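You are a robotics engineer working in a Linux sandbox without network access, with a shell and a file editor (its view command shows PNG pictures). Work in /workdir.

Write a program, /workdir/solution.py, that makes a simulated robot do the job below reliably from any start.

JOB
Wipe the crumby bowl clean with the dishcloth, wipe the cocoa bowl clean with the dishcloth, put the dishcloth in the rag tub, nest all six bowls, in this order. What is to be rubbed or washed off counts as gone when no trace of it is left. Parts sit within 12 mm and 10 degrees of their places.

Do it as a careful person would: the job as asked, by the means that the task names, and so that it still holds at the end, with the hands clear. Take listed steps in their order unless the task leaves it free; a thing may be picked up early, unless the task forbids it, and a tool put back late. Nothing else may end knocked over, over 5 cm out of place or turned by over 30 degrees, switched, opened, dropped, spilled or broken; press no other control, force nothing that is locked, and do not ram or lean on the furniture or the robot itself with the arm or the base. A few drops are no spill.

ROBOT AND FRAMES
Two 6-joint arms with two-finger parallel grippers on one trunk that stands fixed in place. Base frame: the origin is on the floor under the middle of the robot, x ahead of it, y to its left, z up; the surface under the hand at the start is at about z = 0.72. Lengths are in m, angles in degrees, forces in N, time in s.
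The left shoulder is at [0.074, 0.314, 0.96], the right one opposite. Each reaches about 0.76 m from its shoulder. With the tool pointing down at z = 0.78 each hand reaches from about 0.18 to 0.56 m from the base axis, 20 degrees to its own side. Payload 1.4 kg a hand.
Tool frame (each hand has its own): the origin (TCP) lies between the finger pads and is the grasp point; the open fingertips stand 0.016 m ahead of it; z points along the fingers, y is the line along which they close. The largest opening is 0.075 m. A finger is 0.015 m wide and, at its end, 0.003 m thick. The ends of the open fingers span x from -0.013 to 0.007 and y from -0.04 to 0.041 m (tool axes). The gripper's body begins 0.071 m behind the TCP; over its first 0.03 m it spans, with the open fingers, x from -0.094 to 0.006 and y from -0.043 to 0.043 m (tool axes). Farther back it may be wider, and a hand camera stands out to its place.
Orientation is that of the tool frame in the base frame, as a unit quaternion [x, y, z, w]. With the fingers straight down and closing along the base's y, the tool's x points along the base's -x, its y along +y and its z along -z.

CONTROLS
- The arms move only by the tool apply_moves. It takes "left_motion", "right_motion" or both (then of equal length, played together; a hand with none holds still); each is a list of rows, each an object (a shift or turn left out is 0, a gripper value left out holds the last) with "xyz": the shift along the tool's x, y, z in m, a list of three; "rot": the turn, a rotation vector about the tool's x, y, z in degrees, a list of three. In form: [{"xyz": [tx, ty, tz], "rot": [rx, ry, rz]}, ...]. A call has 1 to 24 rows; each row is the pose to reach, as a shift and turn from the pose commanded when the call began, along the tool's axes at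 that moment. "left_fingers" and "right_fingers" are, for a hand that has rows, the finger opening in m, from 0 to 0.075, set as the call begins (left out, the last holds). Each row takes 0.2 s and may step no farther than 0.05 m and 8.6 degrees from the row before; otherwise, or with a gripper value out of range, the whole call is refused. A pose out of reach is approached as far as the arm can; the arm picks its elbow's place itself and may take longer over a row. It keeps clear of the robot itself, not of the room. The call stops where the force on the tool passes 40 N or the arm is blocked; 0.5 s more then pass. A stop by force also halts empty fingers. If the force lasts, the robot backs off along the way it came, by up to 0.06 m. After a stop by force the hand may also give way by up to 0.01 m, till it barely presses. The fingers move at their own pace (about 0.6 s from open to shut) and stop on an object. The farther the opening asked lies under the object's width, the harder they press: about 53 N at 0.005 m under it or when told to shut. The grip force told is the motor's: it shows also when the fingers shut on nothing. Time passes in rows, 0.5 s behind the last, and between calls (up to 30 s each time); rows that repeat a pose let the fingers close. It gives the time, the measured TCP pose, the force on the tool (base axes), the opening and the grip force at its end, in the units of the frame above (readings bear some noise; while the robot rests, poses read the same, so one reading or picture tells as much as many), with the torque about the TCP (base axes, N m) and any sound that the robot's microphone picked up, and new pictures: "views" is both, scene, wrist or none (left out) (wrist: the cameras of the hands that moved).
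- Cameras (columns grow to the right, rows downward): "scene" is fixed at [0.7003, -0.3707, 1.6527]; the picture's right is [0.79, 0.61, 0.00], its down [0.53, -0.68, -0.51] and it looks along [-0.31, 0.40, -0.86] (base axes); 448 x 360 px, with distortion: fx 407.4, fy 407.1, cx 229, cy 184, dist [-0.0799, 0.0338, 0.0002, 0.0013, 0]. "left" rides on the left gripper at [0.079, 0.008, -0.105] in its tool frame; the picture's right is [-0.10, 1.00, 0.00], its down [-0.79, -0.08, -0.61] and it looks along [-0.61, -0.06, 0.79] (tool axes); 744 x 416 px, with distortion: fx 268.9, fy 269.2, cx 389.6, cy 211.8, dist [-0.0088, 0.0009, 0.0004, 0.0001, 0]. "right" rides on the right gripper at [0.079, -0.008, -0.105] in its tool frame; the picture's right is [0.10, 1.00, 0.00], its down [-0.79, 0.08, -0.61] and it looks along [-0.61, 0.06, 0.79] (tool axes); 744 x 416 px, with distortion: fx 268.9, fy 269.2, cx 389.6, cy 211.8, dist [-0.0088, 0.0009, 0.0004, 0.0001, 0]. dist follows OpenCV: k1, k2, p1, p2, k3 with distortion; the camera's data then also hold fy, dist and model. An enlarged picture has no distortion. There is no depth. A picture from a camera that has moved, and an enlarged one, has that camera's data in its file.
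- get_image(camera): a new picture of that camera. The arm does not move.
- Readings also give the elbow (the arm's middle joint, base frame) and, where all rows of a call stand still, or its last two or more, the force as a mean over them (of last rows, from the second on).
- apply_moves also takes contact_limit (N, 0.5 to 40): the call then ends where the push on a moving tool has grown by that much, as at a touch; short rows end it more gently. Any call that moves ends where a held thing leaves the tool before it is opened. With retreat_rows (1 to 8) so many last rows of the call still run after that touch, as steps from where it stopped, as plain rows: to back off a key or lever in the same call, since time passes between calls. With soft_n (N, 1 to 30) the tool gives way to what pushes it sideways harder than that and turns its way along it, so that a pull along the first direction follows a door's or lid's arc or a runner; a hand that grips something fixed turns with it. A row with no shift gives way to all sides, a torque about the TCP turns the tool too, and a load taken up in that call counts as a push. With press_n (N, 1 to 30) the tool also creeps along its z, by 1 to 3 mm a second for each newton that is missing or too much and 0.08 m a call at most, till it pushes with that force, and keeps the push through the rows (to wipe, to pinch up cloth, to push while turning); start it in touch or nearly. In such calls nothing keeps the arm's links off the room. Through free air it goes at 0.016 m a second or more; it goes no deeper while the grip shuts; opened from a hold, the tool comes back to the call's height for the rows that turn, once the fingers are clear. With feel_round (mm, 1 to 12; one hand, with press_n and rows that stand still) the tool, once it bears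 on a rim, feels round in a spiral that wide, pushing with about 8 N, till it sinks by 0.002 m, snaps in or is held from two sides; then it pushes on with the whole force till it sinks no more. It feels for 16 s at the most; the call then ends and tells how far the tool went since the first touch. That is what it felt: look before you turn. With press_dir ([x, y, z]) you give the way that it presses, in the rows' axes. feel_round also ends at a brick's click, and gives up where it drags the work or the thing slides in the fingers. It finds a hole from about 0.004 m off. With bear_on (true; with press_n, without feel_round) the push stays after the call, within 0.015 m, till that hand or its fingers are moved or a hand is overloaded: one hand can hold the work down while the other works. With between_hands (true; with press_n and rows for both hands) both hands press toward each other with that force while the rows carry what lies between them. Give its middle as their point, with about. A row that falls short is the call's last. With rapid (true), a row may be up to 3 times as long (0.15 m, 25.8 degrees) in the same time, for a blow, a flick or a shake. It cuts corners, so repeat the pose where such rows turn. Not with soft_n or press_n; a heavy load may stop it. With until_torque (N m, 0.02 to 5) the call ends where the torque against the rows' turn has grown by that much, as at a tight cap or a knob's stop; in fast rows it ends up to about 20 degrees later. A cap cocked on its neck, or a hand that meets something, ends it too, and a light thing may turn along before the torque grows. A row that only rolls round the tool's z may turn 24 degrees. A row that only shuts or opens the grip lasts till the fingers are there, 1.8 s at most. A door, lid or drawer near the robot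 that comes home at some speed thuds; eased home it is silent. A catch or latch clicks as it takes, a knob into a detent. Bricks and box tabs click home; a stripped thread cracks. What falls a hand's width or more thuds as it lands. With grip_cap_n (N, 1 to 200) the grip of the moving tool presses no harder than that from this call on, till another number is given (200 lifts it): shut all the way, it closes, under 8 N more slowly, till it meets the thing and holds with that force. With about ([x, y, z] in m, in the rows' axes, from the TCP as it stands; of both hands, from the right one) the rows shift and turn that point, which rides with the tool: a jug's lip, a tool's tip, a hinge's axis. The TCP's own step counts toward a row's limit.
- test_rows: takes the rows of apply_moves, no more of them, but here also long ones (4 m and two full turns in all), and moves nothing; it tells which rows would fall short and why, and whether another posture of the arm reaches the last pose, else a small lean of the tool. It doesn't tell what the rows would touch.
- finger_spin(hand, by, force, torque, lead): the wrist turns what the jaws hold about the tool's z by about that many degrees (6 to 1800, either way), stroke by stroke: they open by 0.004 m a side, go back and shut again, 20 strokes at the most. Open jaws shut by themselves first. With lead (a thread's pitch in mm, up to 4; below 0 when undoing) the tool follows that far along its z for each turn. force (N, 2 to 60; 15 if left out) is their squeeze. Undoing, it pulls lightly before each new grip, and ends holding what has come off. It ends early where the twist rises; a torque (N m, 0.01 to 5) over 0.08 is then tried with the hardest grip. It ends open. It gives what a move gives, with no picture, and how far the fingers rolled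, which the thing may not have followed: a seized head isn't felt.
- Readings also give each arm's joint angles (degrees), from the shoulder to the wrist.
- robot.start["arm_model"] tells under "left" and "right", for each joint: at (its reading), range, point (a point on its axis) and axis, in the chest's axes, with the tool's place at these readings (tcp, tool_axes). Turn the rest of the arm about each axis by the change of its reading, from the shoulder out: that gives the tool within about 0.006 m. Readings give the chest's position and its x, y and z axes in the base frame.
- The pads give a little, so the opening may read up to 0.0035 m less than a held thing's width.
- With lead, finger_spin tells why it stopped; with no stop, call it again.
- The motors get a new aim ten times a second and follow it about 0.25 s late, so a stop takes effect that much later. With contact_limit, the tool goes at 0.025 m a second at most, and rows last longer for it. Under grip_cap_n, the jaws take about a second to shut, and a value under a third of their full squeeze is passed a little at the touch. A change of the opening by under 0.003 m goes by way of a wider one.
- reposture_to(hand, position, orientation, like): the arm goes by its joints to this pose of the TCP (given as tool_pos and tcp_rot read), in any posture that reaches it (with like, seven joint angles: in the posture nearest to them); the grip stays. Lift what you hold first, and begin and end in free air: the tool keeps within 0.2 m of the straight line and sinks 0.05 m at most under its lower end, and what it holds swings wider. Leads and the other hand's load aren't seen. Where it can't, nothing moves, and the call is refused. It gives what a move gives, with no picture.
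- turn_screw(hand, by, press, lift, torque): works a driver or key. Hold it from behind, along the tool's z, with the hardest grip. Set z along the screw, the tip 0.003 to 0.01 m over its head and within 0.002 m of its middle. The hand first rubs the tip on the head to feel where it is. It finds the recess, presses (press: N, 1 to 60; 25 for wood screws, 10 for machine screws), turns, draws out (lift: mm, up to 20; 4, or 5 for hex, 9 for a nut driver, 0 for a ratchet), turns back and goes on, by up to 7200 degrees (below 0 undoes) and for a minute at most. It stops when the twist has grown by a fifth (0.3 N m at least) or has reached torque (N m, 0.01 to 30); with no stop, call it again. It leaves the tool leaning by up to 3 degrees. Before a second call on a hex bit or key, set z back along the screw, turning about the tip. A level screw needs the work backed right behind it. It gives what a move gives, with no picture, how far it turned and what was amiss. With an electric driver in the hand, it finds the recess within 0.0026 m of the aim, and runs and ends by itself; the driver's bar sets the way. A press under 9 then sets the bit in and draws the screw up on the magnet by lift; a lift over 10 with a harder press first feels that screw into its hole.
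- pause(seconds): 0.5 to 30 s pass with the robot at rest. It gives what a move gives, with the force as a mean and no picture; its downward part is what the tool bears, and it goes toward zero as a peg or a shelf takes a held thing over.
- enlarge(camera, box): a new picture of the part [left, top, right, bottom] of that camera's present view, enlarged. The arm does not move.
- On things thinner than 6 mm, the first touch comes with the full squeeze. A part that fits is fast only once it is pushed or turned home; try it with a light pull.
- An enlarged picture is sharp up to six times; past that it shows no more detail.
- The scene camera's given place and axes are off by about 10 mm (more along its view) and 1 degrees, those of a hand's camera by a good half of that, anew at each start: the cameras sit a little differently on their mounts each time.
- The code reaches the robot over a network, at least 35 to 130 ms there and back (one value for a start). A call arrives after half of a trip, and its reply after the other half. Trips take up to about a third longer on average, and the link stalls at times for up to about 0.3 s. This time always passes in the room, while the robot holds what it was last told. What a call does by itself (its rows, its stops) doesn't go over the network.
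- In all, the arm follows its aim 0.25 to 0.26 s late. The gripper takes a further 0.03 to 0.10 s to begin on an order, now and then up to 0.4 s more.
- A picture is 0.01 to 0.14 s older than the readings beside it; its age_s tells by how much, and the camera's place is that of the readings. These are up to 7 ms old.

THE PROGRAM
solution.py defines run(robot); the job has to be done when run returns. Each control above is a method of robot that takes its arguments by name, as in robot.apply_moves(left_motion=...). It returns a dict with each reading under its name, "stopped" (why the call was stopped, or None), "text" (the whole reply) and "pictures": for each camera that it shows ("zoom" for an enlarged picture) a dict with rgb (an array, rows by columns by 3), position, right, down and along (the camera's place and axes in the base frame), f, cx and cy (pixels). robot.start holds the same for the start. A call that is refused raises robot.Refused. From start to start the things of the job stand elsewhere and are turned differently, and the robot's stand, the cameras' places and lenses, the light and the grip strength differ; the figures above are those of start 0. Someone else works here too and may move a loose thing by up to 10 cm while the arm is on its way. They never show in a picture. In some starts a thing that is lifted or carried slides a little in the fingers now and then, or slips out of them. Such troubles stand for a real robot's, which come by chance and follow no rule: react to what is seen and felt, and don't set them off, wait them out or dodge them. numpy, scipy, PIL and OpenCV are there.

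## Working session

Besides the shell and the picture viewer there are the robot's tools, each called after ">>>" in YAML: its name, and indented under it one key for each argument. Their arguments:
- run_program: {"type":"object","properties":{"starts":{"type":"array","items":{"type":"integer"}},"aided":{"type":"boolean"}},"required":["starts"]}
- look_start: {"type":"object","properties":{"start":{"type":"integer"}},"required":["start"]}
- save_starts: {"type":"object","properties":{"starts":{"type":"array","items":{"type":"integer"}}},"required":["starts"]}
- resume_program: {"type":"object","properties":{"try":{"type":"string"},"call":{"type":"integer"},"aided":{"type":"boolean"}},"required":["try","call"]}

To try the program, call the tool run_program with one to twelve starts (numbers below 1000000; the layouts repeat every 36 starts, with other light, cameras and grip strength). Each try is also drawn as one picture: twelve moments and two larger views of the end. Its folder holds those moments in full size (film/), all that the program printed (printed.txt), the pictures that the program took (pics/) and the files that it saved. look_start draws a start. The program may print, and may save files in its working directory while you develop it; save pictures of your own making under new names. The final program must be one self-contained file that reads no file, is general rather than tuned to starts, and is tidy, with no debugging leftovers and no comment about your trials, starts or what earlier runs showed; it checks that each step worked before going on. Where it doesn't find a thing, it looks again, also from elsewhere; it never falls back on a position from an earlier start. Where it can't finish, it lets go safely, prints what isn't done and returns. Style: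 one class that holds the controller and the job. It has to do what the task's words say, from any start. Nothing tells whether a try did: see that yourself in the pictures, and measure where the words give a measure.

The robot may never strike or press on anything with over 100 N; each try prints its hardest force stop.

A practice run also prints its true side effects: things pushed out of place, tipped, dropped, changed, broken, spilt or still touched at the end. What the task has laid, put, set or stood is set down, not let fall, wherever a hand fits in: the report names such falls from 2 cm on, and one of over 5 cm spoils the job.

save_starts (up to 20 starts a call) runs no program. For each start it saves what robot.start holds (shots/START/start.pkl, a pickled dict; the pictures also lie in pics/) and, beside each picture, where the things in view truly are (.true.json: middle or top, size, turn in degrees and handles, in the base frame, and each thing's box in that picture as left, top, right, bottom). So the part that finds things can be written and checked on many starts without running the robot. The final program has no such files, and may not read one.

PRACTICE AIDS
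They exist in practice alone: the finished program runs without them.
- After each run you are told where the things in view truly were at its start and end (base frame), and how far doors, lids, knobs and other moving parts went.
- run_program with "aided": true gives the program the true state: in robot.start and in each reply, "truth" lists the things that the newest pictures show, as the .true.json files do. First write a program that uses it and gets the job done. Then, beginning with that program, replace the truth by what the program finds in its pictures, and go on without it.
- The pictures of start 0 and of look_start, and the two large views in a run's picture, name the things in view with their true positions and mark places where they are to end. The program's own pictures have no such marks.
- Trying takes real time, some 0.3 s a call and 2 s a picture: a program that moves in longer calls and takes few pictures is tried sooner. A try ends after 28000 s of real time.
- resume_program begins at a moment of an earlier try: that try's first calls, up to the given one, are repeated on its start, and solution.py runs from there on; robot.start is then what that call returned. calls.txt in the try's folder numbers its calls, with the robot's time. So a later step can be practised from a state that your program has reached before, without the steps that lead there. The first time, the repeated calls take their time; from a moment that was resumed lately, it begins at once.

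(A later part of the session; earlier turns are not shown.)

```bash
cd /workdir && sed -n 1,420p src/3_job.py
```

```text
# ---------------------------------------------------------------- controller and job

class BowlJob:
    """Drives the two arms, keeps a map of the things on the table and does the steps in order."""

    STEPS = ("wipe the crumby bowl", "wipe the cocoa bowl", "put the dishcloth in the rag tub", "nest the bowls")
    LOOKOUTS = (  # x, y to the hand's own side, z, yaw towards that side, lean
        (0.25, 0.27, 0.98, 0, -8), (0.44, 0.25, 0.98, 0, 8), (0.58, 0.24, 1.0, 85, 28), (0.32, 0.28, 0.98, 80, 2),
        (0.26, 0.08, 0.97, 0, 0), (0.42, 0.06, 0.96, 0, 14), (0.56, 0.12, 1.0, 70, 28), (0.30, 0.30, 0.93, 0, -12))

    def __init__(self, robot):
        self.robot = robot
        self.reading = robot.start
        self.lead = {hand: np.zeros(6) for hand in SHOULDER}  # joint commands less joint readings
        self.lag = {hand: JOINT_LAG.copy() for hand in SHOULDER}  # the lead that makes each joint slide
        self.error = {hand: np.zeros(3) for hand in SHOULDER}  # rise and tilt of the table as the hand reads it
        self.mount = {}  # each hand camera's place in its tool frame
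        self.holding = dict.fromkeys(SHOULDER)
        self.load = None  # the bowl last gripped and how it sits in the fingers
        self.place = {}
        self.perch = {name: np.zeros(3) for name in VESSELS}  # rise and tilt of a bowl that lies on other things
        self.table = None  # lower and upper corner of the stretch that the things were found on
        self.side_limits = [-0.45, 0.45]
        self.nest = {CRUMBY: np.zeros(3)}  # nested bowls, each with its rim's offset from the outermost
        self.failed_grips = []
        self.wiper = None
        self.done = dict.fromkeys(self.STEPS, False)

    def run(self):
        try:
            self.survey(VESSELS + (CLOTH,))
            self.wiper = min(SHOULDER, key=lambda hand: sum(apart(SHOULDER[hand], self.known(name))
                                                            for name in (CLOTH, TUB, CRUMBY, COCOA)))
            for name in (CRUMBY, COCOA):
                self.bring_within_reach(name)
            actions = lambda: self.wipe(CRUMBY), lambda: self.wipe(COCOA), self.stow_cloth, self.nest_bowls
            for step, action in zip(self.STEPS, actions):
                self.done[step] = action()
        except Exception as trouble:  # whatever ends the job, the hands are cleared and the rest is told
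            print(f"Stopped: {trouble}.")
        self.clear_hands()
        left = [step for step, done in self.done.items() if not done]
        print("Not done, or not seen to be done: " + "; ".join(left) + "." if left else "All steps are done.")

    def clear_hands(self):
        """Sets down whatever is still held and parks both arms."""
        for hand in sorted(SHOULDER, key=lambda hand: self.holding[hand] is None):
            try:
                if self.holding[hand]:
                    self.put_aside(hand)
                self.park(hand)
            except (RuntimeError, self.robot.Refused) as trouble:
                print(f"The {hand} hand is not parked: {trouble}.")

    # ------------------------------------------------------------ moving

    def pose(self, hand):
        return (np.array(self.reading[f"{hand}_tool_pos"]),
                Rotation.from_quat(self.reading[f"{hand}_tcp_rot"]).as_matrix())

    def opening(self, hand):
        return self.reading[f"{hand}_gripper_width"]

    def send(self, hand, origin, poses, **options):
        """One call with these poses as rows from origin; true if it ran to its end."""
        rows = [{"xyz": (origin[1].T @ (position - origin[0])).tolist(),
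                 "rot": np.degrees(turn_vector(origin[1].T @ rotation)).tolist()} for position, rotation in poses]
        self.reading = self.robot.apply_moves(**{f"{hand}_motion": rows}, **options)
        name = self.holding[hand]
        if name:
            self.place[name] = level(self.pose(hand)[0] if name == CLOTH else self.held_centre(hand))
            self.holding[hand] = name if self.opening(hand) > 0.0006 else None
        return not self.reading["stopped"] and not any("out of reach" in key for key in self.reading)

    def move(self, hand, path, fingers=None, touching=False):
        """Follows a path, leading each joint by its friction; true if it got to the end.

        If the path may end in a touch, what the command then lies beyond the hand is kept in mind.
        A bowl is moved in short calls, and no farther once it slides in the fingers.
        """
        angles, lag = posture(hand, self.pose(hand)).angles, self.lag[hand]
        command = pose_of(hand, angles + self.lead[hand])
        rows, senses = [command], []
        for pose in path:
            previous, angles = angles, posture(hand, pose).angles
            sense = np.clip((angles - previous) / 0.002, -1, 1)
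            aim = np.clip(angles + lag * sense, JOINT_LOW + 0.02, JOINT_HIGH - 0.02)
            added = line(rows[-1], pose_of(hand, aim), *ROW_LIMITS)
            rows += added
            senses += [sense] * len(added)
        rows = rows[1:]
        options = {} if fingers is None else {f"{hand}_fingers": fingers}
        loaded, width = self.holding[hand] in BOWLS, self.opening(hand)
        size = int(np.ceil(len(rows) / np.ceil(len(rows) / (8 if loaded else 20))))
        for first in range(0, len(rows), size):
            part, sense = rows[first:first + size], senses[first:first + size][-1]
            before = posture(hand, self.pose(hand)).angles
            if not self.send(hand, command, part, **options):
                self.lead[hand] = np.zeros(6)
                return False
            angles, command = posture(hand, self.pose(hand)).angles, part[-1]
            lead = posture(hand, command).angles - angles
            if not touching:
                sliding = (np.abs(sense) == 1) & (np.abs(angles - before) > 0.006)
                reversing = sliding & (self.lead[hand] * sense < -0.9 * lag) & (not loaded)
                lag += 0.15 * reversing * np.clip(lead * sense - lag, -JOINT_LAG, JOINT_LAG)
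                lead = np.where(sliding, lag * sense, np.clip(lead, -lag, lag))
            self.lead[hand] = lead
            if loaded and self.opening(hand) < width - 0.0006:
                return False
        return True

    def go(self, hand, pose, step=0.04, **options):
        return self.move(hand, line(self.pose(hand), pose, step), **options)

    def settle(self, hand, pose, within=0.003):
        """Makes up for what friction left of a move."""
        for _ in range(2):
            if np.linalg.norm(self.pose(hand)[0] - pose[0]) > within:
                self.go(hand, pose, 0.02)

    def grip(self, hand, opening):
        pose = self.pose(hand)
        self.send(hand, pose, [pose] * 2, **{f"{hand}_fingers": opening})

    def press(self, hand, force, path, **options):
        """Follows a level path while pushing straight down."""
        origin = self.pose(hand)
        rows = [pose for a, b in zip([origin] + path, path) for pose in line(a, b, *ROW_LIMITS)][:24]
        arrived = self.send(hand, origin, rows, press_n=force, press_dir=(-origin[1][2]).tolist(), **options)
        pose = self.pose(hand)
        self.lead[hand] = posture(hand, shifted(pose, -0.011 * UP)).angles - posture(hand, pose).angles
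        return arrived

    def clearance(self, hand, pose, opening, ignore=(), inside=()):
        """Least gap between the hand and what is known round it; inside names the vessels the fingers enter."""
        points, radii = hand_balls(hand, pose, opening)
        x, y, z = points.T
        gaps = [z - TABLE + 0.01, y - self.side_limits[0], self.side_limits[1] - y,
                np.maximum(x - PLATFORM_FRONT, np.maximum(z - PLATFORM_TOP, PLATFORM_BOTTOM - z))]
        for name, place in self.place.items():
            if name in ignore or name == CLOTH or name in self.holding.values():
                continue
            top = TABLE + HEIGHT[name] + self.perch[name][0] + RADIUS[name] * np.hypot(*self.perch[name][1:])
            out, above = np.hypot(x - place[0], y - place[1]) - RADIUS[name], z - top
            if name in inside:
                flare = FLARE.get(name, 0.15)
                within = above * np.sin(flare) - out * np.cos(flare)
                gaps.append(np.where(above > 0, np.hypot(out, above), np.where(radii, np.abs(within), within)) - BEAD)
            else:
                gaps.append(np.maximum(out, above))
        others, sizes = hand_balls(OTHER[hand], self.parked(OTHER[hand]), 0.03)
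        gaps.append((np.linalg.norm(points[:, None] - others[-12:], axis=2) - sizes[-12:]).min(1) - 0.03)
        return float((np.min(gaps, axis=0) - radii).min())

    def strain(self, hand, poses, opening, care=2, **around):
        """How awkward the worst of these poses is: about 1 is tight, 10 and more cannot be done."""
        free = min(freedom(hand, pose) for pose in poses)
        if free < 1.5:
            return 11.5 - free
        gap = min(self.clearance(hand, pose, opening, **around) for pose in poses)
        if gap < 0.002:
            return 10.0 + (0.002 - gap) * 200
        tight = 2 * max(0.0, 1 - free / 18) ** 2 + 4 * max(0.0, 1 - free / 8) ** 2
        return tight + care * max(0.0, 1 - gap / 0.03) ** 2

    def travel(self, hand, goal, fingers=None):
        """Takes the hand, empty or with the cloth, to a pose by a way that is clear."""
        if not np.allclose(self.pose(OTHER[hand])[0], self.parked(OTHER[hand])[0], atol=0.03):
            self.park(OTHER[hand])
        for _ in range(3):
            if self.move(hand, self.route(hand, goal, fingers), fingers):
                return
            if "held thing" not in str(self.reading["stopped"]):
                self.go(hand, backed(self.pose(hand), 0.02))
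        raise RuntimeError(f"the {hand} hand cannot get where it has to go")

    def route(self, hand, goal, fingers):
        start = self.pose(hand)
        opening = max(self.opening(hand), fingers or 0.0)
        lowest = 0.87 if self.holding[hand] == CLOTH else 0.845
        middle = SHOULDER[hand] + [0.29, -0.2 * SHOULDER[hand][1], -0.02], pointing_down(0, 0.1)
        routes = []
        for rank, (height, via) in enumerate([(lowest, []), (0.89, []), (0.93, []), (lowest, [middle]),
                                              (0.92, [middle])]):
            ends = [shifted(pose, UP * max(0.0, height - pose[0][2])) for pose in (start, goal)]
            stations = [start] + [ends[0]] * int(height - start[0][2] > 0.008) + via
            stations += [ends[1]] * int(height - goal[0][2] > 0.008) + [goal]
            path = [pose for a, b in zip(stations, stations[1:]) for pose in sweep(hand, a, b)]
            cost = self.strain(hand, path[1:-1] or path, opening) + 0.15 * rank
            routes.append((cost, rank, path))
            if cost < 2.2:
                break
        return min(routes)[2]

    @staticmethod
    def parked(hand):
        return SHOULDER[hand] + [0.15, 0.2 * SHOULDER[hand][1], 0.02], pointing_down()

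    def park(self, hand):
        goal = self.parked(hand)
        for _ in range(3):
            if np.allclose(self.pose(hand)[0], goal[0], atol=0.02) or self.move(hand, self.route(hand, goal, None)):
                return
        raise RuntimeError(f"the {hand} hand cannot get out of the way")

    # ------------------------------------------------------------ looking

    def snapshot(self, hand):
        return self.robot.get_image(camera=hand)["pictures"][hand], self.pose(hand), self.opening(hand)

    def calibrate(self, hand, shots):
        """Finds the camera's true place on the hand from where the open fingertips show."""
        picture, pose, opening = shots[-1]
        view = make_view(picture)
        tips = np.array([[0.005, side * (opening / 2 + 0.0015), FINGERTIP] for side in (-1, 1)])
        greys = np.array([shot[0]["rgb"].mean(axis=2) for shot in shots], np.float32)
        stated, mounts = pose[1].T @ (view.eye - pose[0]), []
        for grey in (greys.mean(axis=0), greys.max(axis=0), *greys):
            pixels = [find_tip(grey, near) for near in project(view, pose[0] + tips @ pose[1].T)]
            if all(pixel is not None for pixel in pixels):
                planes = [np.eye(3) - np.outer(ray, ray) for ray in rays(view, pixels) @ pose[1]]
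                mount = np.linalg.solve(sum(planes), sum(plane @ tip for plane, tip in zip(planes, tips)))
                if np.linalg.norm(planes[0] @ (tips[0] - mount)) < 0.0015 and np.abs(mount - stated).max() < 0.025:
                    mounts.append(mount)
        self.mount[hand] = np.median(mounts, axis=0) if mounts else stated

    def view_of(self, hand, shot):
        picture, pose, opening = shot
        view = make_view(picture)
        view.eye, view.pivot, view.error = pose[0] + pose[1] @ self.mount[hand], pose[0], self.error[hand]
        hide_gripper(view, pose, opening)
        if self.holding[hand] == CLOTH:
            view.clear[cv2.dilate(cloth_mask(view), np.ones((7, 7))) > 0] = 0
        return view

    def look(self, hand):
        return self.view_of(hand, self.snapshot(hand))

    def survey(self, wanted):
        """Looks over the table from one lookout after another till the wanted things are well seen."""
        sightings = []
        for first in range(0, len(self.LOOKOUTS), 2):
            for hand in sorted(SHOULDER, key=lambda hand: abs(self.pose(hand)[0][1])):
                if self.holding[hand] in BOWLS or self.holding[OTHER[hand]] in BOWLS:
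                    continue
                shots, side = [], np.sign(SHOULDER[hand][1])
                for x, y, z, yaw, lean in self.LOOKOUTS[first:first + 2]:
                    self.travel(hand, (np.array([x, side * y, z]), pointing_down(*np.radians([side * yaw, lean]))))
                    shots.append(self.snapshot(hand))
                if hand not in self.mount:
                    self.calibrate(hand, [(self.robot.start["pictures"][hand],)] + shots)
                for shot in shots:
                    sightings += self.things_in(self.view_of(hand, shot))
            found = self.tally(sightings)
            if all(name in found and found[name][0] > 0.5 for name in wanted):
                break
        for name, (_, place) in found.items():
            self.note(name, place)
        if self.table is None and self.place:
            feet = [place + way * 0.5 * RADIUS[name] for name, place in self.place.items() for way in ring(4)]
            self.table = np.min(feet, axis=0), np.max(feet, axis=0)
        return all(name in found for name in wanted)

    def things_in(self, view):
        """Sightings as (worth, name, place); what is seen from straight above is worth most."""
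        things = []
        for name, fit in find_vessels(view, [name for name in VESSELS if not self.nested(name)]).items():
            self.learn_error(view, name, fit)
            things.append((fit.score * min(1.0, 0.3 + fit.seen), name, fit.centre))
        cloth = None if CLOTH in self.holding.values() else find_cloth(view)
        if cloth:
            things.append((min(1.0, cloth.area / 0.006) * (0.3 + 0.6 * cloth.whole), CLOTH, cloth.centre))
        return [(worth - 0.2 * apart(place, view.eye) / (view.eye[2] - TABLE), name, place)
                for worth, name, place in things]

    @staticmethod
    def tally(sightings):
        """Each thing's best place with the worth of all sightings there; two vessels never share a place."""
        ranked = [(sum(worth for worth, other, there in sightings if other == name and apart(place, there) < 0.06),
                   own, name, place) for own, name, place in sightings]
        found = {}
        for total, _, name, place in sorted(ranked, key=lambda entry: -entry[0] - entry[1]):
            if name not in found and all(apart(place, there) > 0.6 * (RADIUS[name] + RADIUS[other])
                                         for other, (_, there) in found.items() if CLOTH not in (name, other)):
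                found[name] = total, place
        return found

    @staticmethod
    def learn_error(view, name, fit):
        """A rim is level and of known height, so a good fit tells how far the hand's readings are off."""
        if fit.score > 0.6 and fit.seen > 0.5:
            view.error += 0.4 * (np.r_[fit.centre[2] - rim_height(name), fit.tilt] - view.error)

    def note(self, name, place):
        self.place[name] = level(place)
        self.side_limits = [min(self.side_limits[0], place[1] - RADIUS[name] - 0.06),
                            max(self.side_limits[1], min(place[1] + RADIUS[name] + 0.04, self.side_limits[1] + 0.3))]

    def known(self, name):
        if name not in self.place:
            self.search(name)
        return self.place[name]

    def rim_centre(self, name):
        return self.known(name) + UP * (rim_height(name) + self.perch[name][0])

    def search(self, name):
        if not self.survey([name]):
            raise RuntimeError(f"the {name} is not to be found")

    def perched(self, name):
        return self.perch[name].any()

    def nested(self, name):
        return name != CRUMBY and name in self.nest

    def sight(self, view, name, spans=(0.03, 0.13), seen=0.35):
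        """The named vessel at or near its known place, or None; farther off it must fit better.

        The arm stretches to get over the tub, and then reads its height less well.
        A bowl that lies among the rims of others is looked for only close by.
        """
        best, least, doubt = None, 0.47, (0.013 if name == TUB else 0.007, 0.045)
        near, perched = self.rim_centre(name), self.perched(name)
        for span in (0.008, 0.025) if perched else spans:
            for fit in find_rims(view, lone_rim(name, self.perch[name][1:]), near, span, doubt):
                moved = apart(fit.centre, near)
                worth = fit.score + 0.1 * (moved < 0.012) - 0.1 * (moved > 0.05)
                on_another = any(apart(fit.centre, self.place[other]) < 0.75 * max(RADIUS[other], RADIUS[name])
                                 for other in VESSELS if other != name and other in self.place
                                 and not self.nested(other))
                if (worth > least and fit.seen > seen and (perched or not on_another)
                        and (moved < 0.04 or mismatch(view, name, fit) < 0.3)):
                    best, least = fit, worth
            if least > 0.65:
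                break
        if best:
            self.note(name, best.centre)
        if best and not perched:
            self.learn_error(view, name, best)
        return best

    def search_askew(self, hand, name):
        """Looks from two places whether the bowl last gripped has come to lie on other things; true if so."""
        if self.load is None or self.load.name != name:
            return False
        near, opening, views = self.place[name] + UP * rim_height(name), self.opening(hand), []
        middle = self.outlook(hand, near, RADIUS[name] + 0.02, 0.32, afresh=True)[1]
        step = min(0.055 * ring(12), key=lambda step: self.strain(hand, [shifted(middle, step), shifted(middle, -step)],
                                                                  opening) - 40 * abs(step @ middle[1][:, 1]))
        for side in (1, -1):
            self.travel(hand, shifted(middle, side * step))
            views.append(self.look(hand))
        fit = find_askew(views, name, near)
        if fit.score > 0.5:
            perch = fit.state[2:] - [rim_height(name), 0.0, 0.0]
            self.note(name, fit.state)
            if self.elbow_room(name, fit.state) < 0.01 and (perch[0] > 0.02 or np.hypot(*perch[1:]) > 0.17):
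                self.perch[name] = perch
        return self.perched(name)

    def sight_neighbours(self, view, name):
        for other in VESSELS:
            if (other != name and other in self.place and not self.nested(other)
                    and apart(self.place[other], self.place[name]) < 0.32):
                self.sight(view, other, spans=(0.03,), seen=0.6)

    def sight_nest(self, view, nest):
        """All rims of a nest as one thing, at or near its known place, or None."""
        for span in (0.03, 0.13):
            fit = find_rims(view, rims_of(nest), self.place[CRUMBY] + UP * rim_height(CRUMBY), span)[0]
            if fit.score > 0.45 and fit.seen > 0.25:
                for name in self.nest:
                    self.note(name, fit.centre)
                self.learn_error(view, CRUMBY, fit)
                return fit
        return None

    def outlook(self, hand, point, radius, distance=0.28, aside=0.0, afresh=False):
        """The handiest pose, with its cost, from which the hand's camera sees a circle from above.

        The circle shows over the fingers or, with aside, next to them. Afresh, the hand turns to a new side.
        """
        now, options = self.pose(hand), []
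        outward = unit(level(point - SHOULDER[hand]))
        for yaw in np.radians(np.arange(-120, 121, 20)):
            for lean in np.radians((-24, -12, 0, 12, 24, 36)):
                rotation = pointing_down(np.arctan2(outward[1], outward[0]) + yaw, lean, outward)
                sight_line = rotation @ unit(np.array([-(radius + 0.03) / distance, aside, 1.0]))
                pose = point - distance * sight_line - rotation @ self.mount[hand], rotation
                turning = np.linalg.norm(turn_vector(now[1].T @ rotation))
                cost = (self.strain(hand, [pose], self.opening(hand)) + 6 * (1 + sight_line[2]) + 0.4 * turning
                        + 4 * afresh * max(0.0, 1 - turning) + 100 * max(0, 0.85 - pose[0][2]))
                options.append((cost, len(options), pose))
        return min(options)[::2]

    def look_at(self, hand, name, margin=0.0, fingers=None, **manner):
        """A view from above of a thing's known place, past the cloth if the hand holds it."""
        point = self.place[name] + UP * rim_height(name)
        outlooks = [self.outlook(hand, point, RADIUS[name] + margin, aside=aside, **manner)
                    for aside in ((-0.7, 0.7) if self.holding[hand] else (0.0,))]
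        self.travel(hand, min(outlooks, key=lambda outlook: outlook[0])[1], fingers)
        return self.look(hand)

    def relocate(self, hand, name):
        """Looks again, from above and then from everywhere, for a vessel that is not where or as it was."""
        view = self.look_at(hand, name, 0.03, distance=0.32)
        self.perch[name] = np.zeros(3)
        if not self.sight(view, name) and not self.search_askew(hand, name):
            self.search(name)

    def nearest_hand(self, name):
        return min(SHOULDER, key=lambda hand: apart(self.place[name], SHOULDER[hand]))

    # ------------------------------------------------------------ the cloth

    def hover_over(self, hand, name, plan):
        """Goes to the pose that plan gives for the vessel's place till that place is sure; false without a pose."""
        confirmed = False
```

```bash
cd /workdir && sed -n 420,790p src/3_job.py
```

```text
        confirmed = False
        for _ in range(5):
            expected, pose = self.known(name), plan()
            if pose is None:
                return False
            self.travel(hand, pose)
            seen = self.sight(self.look(hand), name) or confirmed
            if not seen:
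                self.relocate(hand, name)
            confirmed = apart(self.place[name], expected) < 0.03
            if seen and confirmed:
                return True
        raise RuntimeError(f"the {name} cannot be seen from above")

    def pinch_spot(self, cloth):
        """The spot deepest in the cloth where it lies on the table or on a floor, and the vessel it is in."""
        options = []
        for step in np.ndindex(21, 21):
            spot = cloth.centre + 0.007 * level(np.array(step) - 10)
            depth = cv2.pointPolygonTest(cloth.edge, tuple((1000 * spot[:2]).tolist()), True) / 1000
            cost, within = apart(spot, cloth.centre) - 3 * min(depth, 0.025), None
            for name in set(VESSELS) & set(self.place):
                gap = apart(spot, self.place[name]) - RADIUS[name]
                within = name if gap < 0 else within
                cost += 2 * max(0.0, min(0.035 - gap, gap + RADIUS[name] * (1 - FLOOR_SHARE) + 0.02))
            options.append((cost, len(options), spot, within))
        return min(options)[2:]

    def pinch_rotation(self, hand, place, yaw, within):
        """The cost and rotation of the best way to stand on the cloth, closing along one of its sides."""
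        outward, options = unit(level(place - SHOULDER[hand])), []
        for quarter in range(4):
            for skew in np.radians((0, -15, 15, -30, 30)):
                for lean in np.radians((0, 8, 16, 24, 34)):
                    rotation = pointing_down(yaw + skew + quarter * np.pi / 2, lean, outward)
                    poses = [(place + UP * (TABLE + lift), rotation) for lift in (0.02, 0.09, 0.14)]
                    cost = (self.strain(hand, poses, 0.06 if within is None else 0.04, inside=[within])
                            + 2 * abs(skew) + lean * (3 + 6 * abs(rotation[:, 1] @ outward))
                            + 0.2 * abs(posture(hand, poses[0]).angles[5]))
                    options.append((cost, len(options), rotation))
        return min(options)[::2]

    def sight_cloth(self, view):
        self.sight_neighbours(view, CLOTH)
        cloth = find_cloth(view)
        if cloth:
            cloth.moved = apart(cloth.centre, self.place[CLOTH])
            self.note(CLOTH, cloth.centre)
        return cloth

    def pick_cloth(self, hand):
        """Pinches the cloth up by its middle, if it can be through all its layers."""
        pinches = 0
        for _ in range(10):
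            self.known(CLOTH)
            cloth = self.sight_cloth(self.look_at(hand, CLOTH, fingers=0.06))
            if cloth is None:
                self.search(CLOTH)
            if cloth is None or (cloth.moved > 0.04 and cloth.whole < 0.97):
                continue
            spot, within = self.pinch_spot(cloth)
            cost, rotation = self.pinch_rotation(hand, spot, cloth.yaw, within)
            if cost > 15:
                raise RuntimeError("the dishcloth is out of reach")
            self.travel(hand, (spot + UP * (TABLE + 0.12), rotation), 0.06 if within is None else 0.04)
            cloth = self.sight_cloth(self.look(hand))
            if cloth is None or cloth.moved > 0.03:
                continue
            if cloth.whole > 0.9:
                spot = (spot + self.pinch_spot(cloth)[0]) / 2
            rotation = turn([*self.error[hand][1:], 0.0]).T @ rotation
            self.go(hand, (spot + UP * (TABLE + self.error[hand][0] + 0.032), rotation), 0.02)
            self.press(hand, 7 + min(pinches, 3) * 2, [self.pose(hand)] * 12)
            self.press(hand, 5 + min(pinches, 3) * 2, [self.pose(hand)] * 2, **{f"{hand}_fingers": 0.0})
            pinches += 1
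            if self.opening(hand) > (0.003 if pinches < 3 else 0.001):
                self.holding[hand] = CLOTH
            else:
                self.grip(hand, 0.03)
            self.go(hand, (spot + UP * (TABLE + 0.15), rotation))
            if self.holding[hand]:
                return
        raise RuntimeError("the dishcloth cannot be picked up")

    def wipe_pose(self, hand, name, stance, offset, lift):
        """Fingertips at offset from the bowl's middle; a leaning hand swings more than it shifts."""
        yaw, lean = stance
        outward = unit(level(self.place[name] - SHOULDER[hand]))
        rotation = pointing_down(yaw, lean + min(9.0 * lean, 3.0) * (offset @ outward), outward)
        return self.place[name] + offset + UP * (TABLE + 0.005 + lift) - FINGERTIP * rotation[:, 2], rotation

    def wipe_stance(self, hand, name):
        """Yaw and lean with which the hand gets all over the floor of a bowl that stands on the table, or None."""
        if self.perched(name):
            return None
        outward = unit(level(self.place[name] - SHOULDER[hand]))
        offsets = [turn(UP * angle) @ outward * self.stroke_radius(name) for angle in np.arange(4) * np.pi / 2]
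        now, options = self.pose(hand)[1], []
        for yaw in np.arctan2(outward[1], outward[0]) + np.radians(np.arange(-105, 106, 15)):
            for lean in np.radians((0, 7, 14, 20)):
                poses = [self.wipe_pose(hand, name, (yaw, lean), offset, 0.0) for offset in offsets]
                poses.append(self.wipe_pose(hand, name, (yaw, lean), np.zeros(3), 0.11))
                cost = self.strain(hand, poses, 0.005, inside=[name])
                if cost < 10:
                    cost += 4 * lean + 0.3 * np.linalg.norm(turn_vector(now.T @ poses[-1][1]))
                    options.append((cost, (yaw, lean)))
        return min(options)[1] if options else None

    @staticmethod
    def stroke_radius(name):
        return RADIUS[name] * FLOOR_SHARE - 0.021

    def wipe(self, name):
        """Rubs the bowl's floor in circles till a close look shows no trace; false if a part stayed out of sight."""
        hand, stances, traces, rounds, rubbed = self.wiper, [], [], 0, True

        def hover():
            stances.append(self.wipe_stance(hand, name))
            return stances[-1] and self.wipe_pose(hand, name, stances[-1], np.zeros(3), 0.11)

        for _ in range(12):
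            if not self.holding[hand]:
                self.pick_cloth(hand)
            if not self.hover_over(hand, name, hover):
                self.put_aside(hand)
                self.bring_within_reach(name)
                continue
            rubbed = self.holding[hand] and self.rub(hand, name, stances[-1], traces, wary=rubbed)
            if rubbed:
                traces, all_seen = self.traces_in(name, rounds % 4)
                rounds += 1
                if not len(traces) and (all_seen or rounds > 2):
                    return all_seen
        raise RuntimeError(f"the {name} cannot be wiped clean")

    def rub(self, hand, name, stance, traces, wary):
        """One round of wiping from the hover, drawn towards the traces; false if it was not done.

        It is left undone if a last look shows the bowl elsewhere or, when wary, does not show it.
        """
        middle, expected = np.zeros(3), self.place[name]
        self.go(hand, self.wipe_pose(hand, name, stance, middle, 0.065))
        seen = self.sight(self.look(hand), name, seen=0.25)
        done = (seen or not wary) and apart(self.place[name], expected) < 0.02 and self.holding[hand]
        if done:
            self.go(hand, self.wipe_pose(hand, name, stance, middle, 0.008 + self.error[hand][0]), 0.02)
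            done = self.press(hand, 5, [self.pose(hand)] * 4)
        bias = np.clip(0.25 * np.mean(traces, axis=0), -0.008, 0.008) if len(traces) else middle
        for sense in (1, -1):
            if done and self.holding[hand]:
                lift = self.pose(hand)[0][2] - self.wipe_pose(hand, name, stance, middle, 0.0)[0][2]
                offsets = [min(1.0, row / 4, (24 - row) / 5)
                           * (bias + self.stroke_radius(name) * heading(sense * row * 0.7)) for row in range(1, 25)]
                done = self.press(hand, 5, [self.wipe_pose(hand, name, stance, offset, lift) for offset in offsets])
        hover = self.wipe_pose(hand, name, stance, middle, 0.11)
        self.go(hand, hover)
        self.settle(hand, hover, 0.012)
        return bool(done and self.holding[hand])

    def traces_in(self, name, rounds):
        """Where close looks find specks on the bowl's floor, and whether they saw all of it.

        The more rounds there were, the farther off it looks and the rather with the free hand.
        """
        looks = [(self.wiper, -0.8), (self.wiper, 0.8), (OTHER[self.wiper], 0.0)]
        reach, unseen = RADIUS[name] * (FLOOR_SHARE + 0.15), True
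        while looks:
            plans = [self.outlook(hand, self.place[name] + UP * TABLE, 0.7 * RADIUS[name], 0.28 + 0.01 * rounds, aside)
                     for hand, aside in looks]
            index = int(np.argmin([cost + (1 - rounds) * (aside == 0) for (cost, _), (_, aside) in zip(plans, looks)]))
            (cost, pose), hand = plans[index], looks.pop(index)[0]
            if cost >= 10:
                continue
            self.travel(hand, pose)
            view = self.look(hand)
            fit = self.sight(view, name)
            if fit is None:
                continue
            pixels = project(view, tilted(fit.centre - UP * HEIGHT[name] + reach * ring(16), fit.tilt, view.pivot))
            size = view.rgb.shape[1::-1]
            box = np.r_[pixels.min(0).clip(0, size), pixels.max(0).clip(0, size)].astype(int)
            if min(box[2:] - box[:2]) < 30:
                continue
            picture = self.robot.enlarge(camera=hand, box=box.tolist())["pictures"]["zoom"]
            traces, hidden = find_traces(self.view_of(hand, (picture, self.pose(hand), self.opening(hand))), name, fit)
            unseen = unseen & hidden
            if len(traces) or unseen.mean() < 0.02:
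                return traces, True
        return [], False

    def tub_poses(self, hand):
        """Poses over and in the tub, the latter as deep as the hand fits; both None if it is out of reach."""
        place, now = self.place[TUB], self.pose(hand)[1]
        outward, options = unit(level(place - SHOULDER[hand])), []
        yaws = np.arctan2(outward[1], outward[0]) + np.radians(np.arange(-105, 106, 15))
        for yaw, lean in product(yaws, np.radians((0, 10, 18, 26, 32, 38, 44, 50, 56, 62))):
            rotation = pointing_down(yaw, lean, outward)
            for lift in (0.02, 0.032, 0.044, 0.056, 0.068):
                low = place + UP * (TABLE + lift) - FINGERTIP * rotation[:, 2] - outward * 0.006 * lean, rotation
                high = shifted(low, UP * (max(0.135, 0.17 * lean) - lift) - outward * 0.009 * lean)
                cost = self.strain(hand, [low, high], 0.028, care=4, inside=[TUB])
                if cost < 10:
                    sight_line = unit(place + UP * rim_height(TUB) - high[0] - rotation @ self.mount[hand])
                    cost += (2 * lean + 1000 * lift ** 2 + 0.3 * np.linalg.norm(turn_vector(now.T @ rotation))
                             + 6 * max(0.0, sight_line[2] + 0.7))
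                    options.append((cost, len(options), high, low))
        return min(options)[2:] if options else (None, None)

    def hoist_pose(self, hand, rotation):
        """A pose high over the tub, from which even the unfolded cloth hangs clear of the rim."""
        outward, options = unit(level(self.place[TUB] - SHOULDER[hand])), []
        for lift in (0.3, 0.26, 0.22, 0.18, 0.14):
            for extra in np.radians((0, 10, 20, 30, 40)):
                leaning = turn(np.cross(outward, UP) * extra) @ rotation
                pose = self.place[TUB] + UP * (TABLE + lift) - FINGERTIP * leaning[:, 2], leaning
                options.append((self.strain(hand, [pose], 0.005) + 2 * extra - 25 * lift, len(options), pose))
        return min(options)[2]

    def stow_cloth(self):
        """Lowers the cloth onto the tub's floor; true once all of it is seen to be inside."""
        hand = self.wiper
        for _ in range(7):
            if not self.holding[hand]:
                if apart(self.place[CLOTH], self.place[TUB]) < RADIUS[TUB] and self.cloth_in_tub(hand):
                    return True
                self.pick_cloth(hand)
            self.hover_over(hand, TUB, lambda: self.tub_poses(hand)[0])
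            expected, (high, low) = self.place[TUB], self.tub_poses(hand)
            if high is None:
                self.search(TUB)
            if high is None or not self.holding[hand]:
                continue
            top = self.hoist_pose(hand, high[1])
            self.move(hand, line(self.pose(hand), top) + [top] * 2 + line(top, high, 0.025))
            fit = self.sight(self.look(hand), TUB)
            if self.holding[hand] and apart(self.place[TUB], expected) < 0.02:
                rise = np.clip(fit.centre[2] - rim_height(TUB) if fit else self.error[hand][0], -0.01, 0.02)
                self.go(hand, shifted(low, self.place[TUB] - expected + UP * rise), 0.02, touching=True)
                self.let_go(hand, 0.028)
                self.go(hand, high, 0.03)
                if self.cloth_in_tub(hand):
                    return True
        raise RuntimeError("the dishcloth cannot be put in the rag tub")

    def let_go(self, hand, opening):
        self.grip(hand, opening)
        self.holding[hand] = None

    def cloth_in_tub(self, hand):
        """True if the cloth shows inside the tub's rim and nowhere round it."""
        for afresh in (False, True):
            view = self.look_at(hand, TUB, 0.02, 0.075, distance=0.25, afresh=afresh)
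            fit = self.sight(view, TUB)
            if fit:
                mouth = np.zeros_like(view.clear)
                cv2.fillConvexPoly(mouth, project(view, fit.rim).astype(np.int32), 1)
                around = cv2.dilate(mouth, np.ones((61, 61))) - cv2.dilate(mouth, np.ones((7, 7)))
                red = cloth_mask(view)
                if (red * mouth).sum() > 0.04 * mouth.sum() and (red * around).sum() < 0.01 * mouth.sum():
                    return True
        return False

    # ------------------------------------------------------------ the bowls

    def on_table(self, name, spot):
        low, high = self.table
        margin = 0.4 * RADIUS[name] * np.array([1.0, 1.0, 0.0])
        return spot[0] > PLATFORM_FRONT + 0.06 and (low + margin <= spot).all() and (spot <= high - margin).all()

    def free_spots(self, name, gap=0.018, movable=()):
        """Spots among the things where this one could stand, each with the movable things in its way."""
        low, high = self.table
        spots = []
        for x in np.arange(low[0], high[0], 0.01):
            for y in np.arange(low[1], high[1], 0.01):
                spot = np.array([x, y, 0.0])
                blockers = [other for other, place in self.place.items()
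                            if other != name and apart(spot, place) < RADIUS[name] + RADIUS[other] + gap]
                if all(other in movable for other in blockers) and self.on_table(name, spot):
                    spots.append((spot, blockers))
        return spots

    def elbow_room(self, name, spot):
        return min(apart(spot, place) - RADIUS[name] - RADIUS[other]
                   for other, place in self.place.items() if other != name)

    def bring_within_reach(self, name):
        """If the wiping hand cannot get at the bowl, moves it closer, and first what stands in the way."""
        for _ in range(8):
            if apart(self.known(name), SHOULDER[self.wiper]) > 0.56:
                self.look_round(name)
            if apart(self.place[name], SHOULDER[self.wiper]) < 0.605 and self.wipe_stance(self.wiper, name):
                return
            move = self.next_move(name, 0.018) or self.next_move(name, 0.008)
            if move is None:
                break
            self.transfer(*move)
        raise RuntimeError(f"the {name} cannot be brought within reach of the cloth")

    def next_move(self, name, gap):
        """The bowl to move, and where to, for the named one to get near the wiping hand; None if there is no room."""
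        here, movable = self.place[name], [other for other in BOWLS[2:] if other in self.place]
        spots = [(spot, blockers) for spot, blockers in self.free_spots(name, gap, movable)
                 if 0.28 < apart(spot, SHOULDER[self.wiper]) < 0.585 and spot[0] > 0.27 and apart(spot, here) > 0.02]
        rooms = {other: [aside for aside, _ in self.free_spots(other, gap)
                         if min(apart(aside, shoulder) for shoulder in SHOULDER.values()) < 0.6] for other in movable}
        for spot, blockers in sorted(spots, key=lambda option: apart(option[0], here) + 0.15 * len(option[1])):
            if not blockers:
                return name, spot
            left = [[aside for aside in rooms[other] if apart(aside, spot) > RADIUS[name] + RADIUS[other] + 2 * gap]
                    for other in blockers]
            if all(left):
                other = blockers[0]
                return other, min(left[0], key=lambda aside: apart(aside, self.place[other])
                                  - 6 * min(0.035, self.elbow_room(other, aside)))
        return None

    def look_round(self, name):
        """Takes the places of a bowl and its neighbours from one picture."""
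        for _ in range(3):
            view = self.look_at(self.nearest_hand(name), name, 0.03, distance=0.33)
            if self.sight(view, name):
                return self.sight_neighbours(view, name)
            self.relocate(self.nearest_hand(name), name)

    def plan_grip(self, name, goal):
        """The hand, azimuth, side and lean for a grip on the rim that also suits the goal, or None."""
        centre, azimuths, options = self.rim_centre(name), np.radians(np.arange(0, 360, 15)), []
        at_goal = self.nest if apart(goal, self.place[CRUMBY]) < 0.03 else ()
        for hand in SHOULDER:
            if max(apart(SHOULDER[hand], centre), apart(SHOULDER[hand], goal)) > 0.82:
                continue
            for side in (1, -1):
                ends = []
                for azimuth in azimuths:
                    pose = rim_grip(name, goal + UP * rim_height(name), azimuth, side, FLARE[name])
                    ends.append((self.strain(hand, [pose, shifted(pose, 0.095 * UP)], 0.014, ignore=(name, *at_goal)),
                                 posture(hand, pose).angles[5]))
                for lean, azimuth in product(FLARE[name] + np.radians((0, 7, 14, 20, 27, 34)), azimuths):
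                    pose = rim_grip(name, centre, azimuth, side, lean, self.perch[name][1:])
                    roll = posture(hand, pose).angles[5]
                    costs = (self.strain(hand, [pose, shifted(pose, 0.085 * UP), self.grip_hover(pose)],
                                         self.grip_opening(name), care=5, ignore=(name,)),
                             min(end + 0.25 * abs(roll - end_roll) for end, end_roll in ends))
                    dislike = sum(1.5 + 1.5 * (failed[3] == lean) for failed in self.failed_grips
                                  if failed[:2] == (name, hand) and np.cos(failed[2] - azimuth) > 0.8)
                    if max(costs) < 11.5:
                        options.append((sum(costs) + 6 * (max(costs) >= 10) + 9 * lean + dislike
                                        + 0.5 * apart(SHOULDER[hand], centre), hand, azimuth, side, lean))
        return min(options)[1:] if options else None

    @staticmethod
    def grip_opening(name):
        return 0.032 if name == TINY else 0.038

    @staticmethod
    def grip_hover(pose):
        return shifted(backed(pose, 0.055), 0.05 * UP)

    def pick_bowl(self, name, hand, azimuth, side, lean):
        """Takes the bowl by its rim and lifts it clear; false if it has to be tried again."""
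        centre, attempt = self.rim_centre(name), (name, hand, azimuth, lean)
        grip = rim_grip(name, centre, azimuth, side, lean, self.perch[name][1:])
        self.travel(hand, self.grip_hover(grip), self.grip_opening(name))
        for stage, leeway in ((0.04, 0.04), (0.0, 0.014)):
            fit = self.sight(self.look(hand), name)
            if fit is None or apart(fit.centre, centre) > leeway:
                self.go(hand, self.grip_hover(grip))
                if fit is None:
                    self.failed_grips.append(attempt)
                    self.relocate(hand, name)
```

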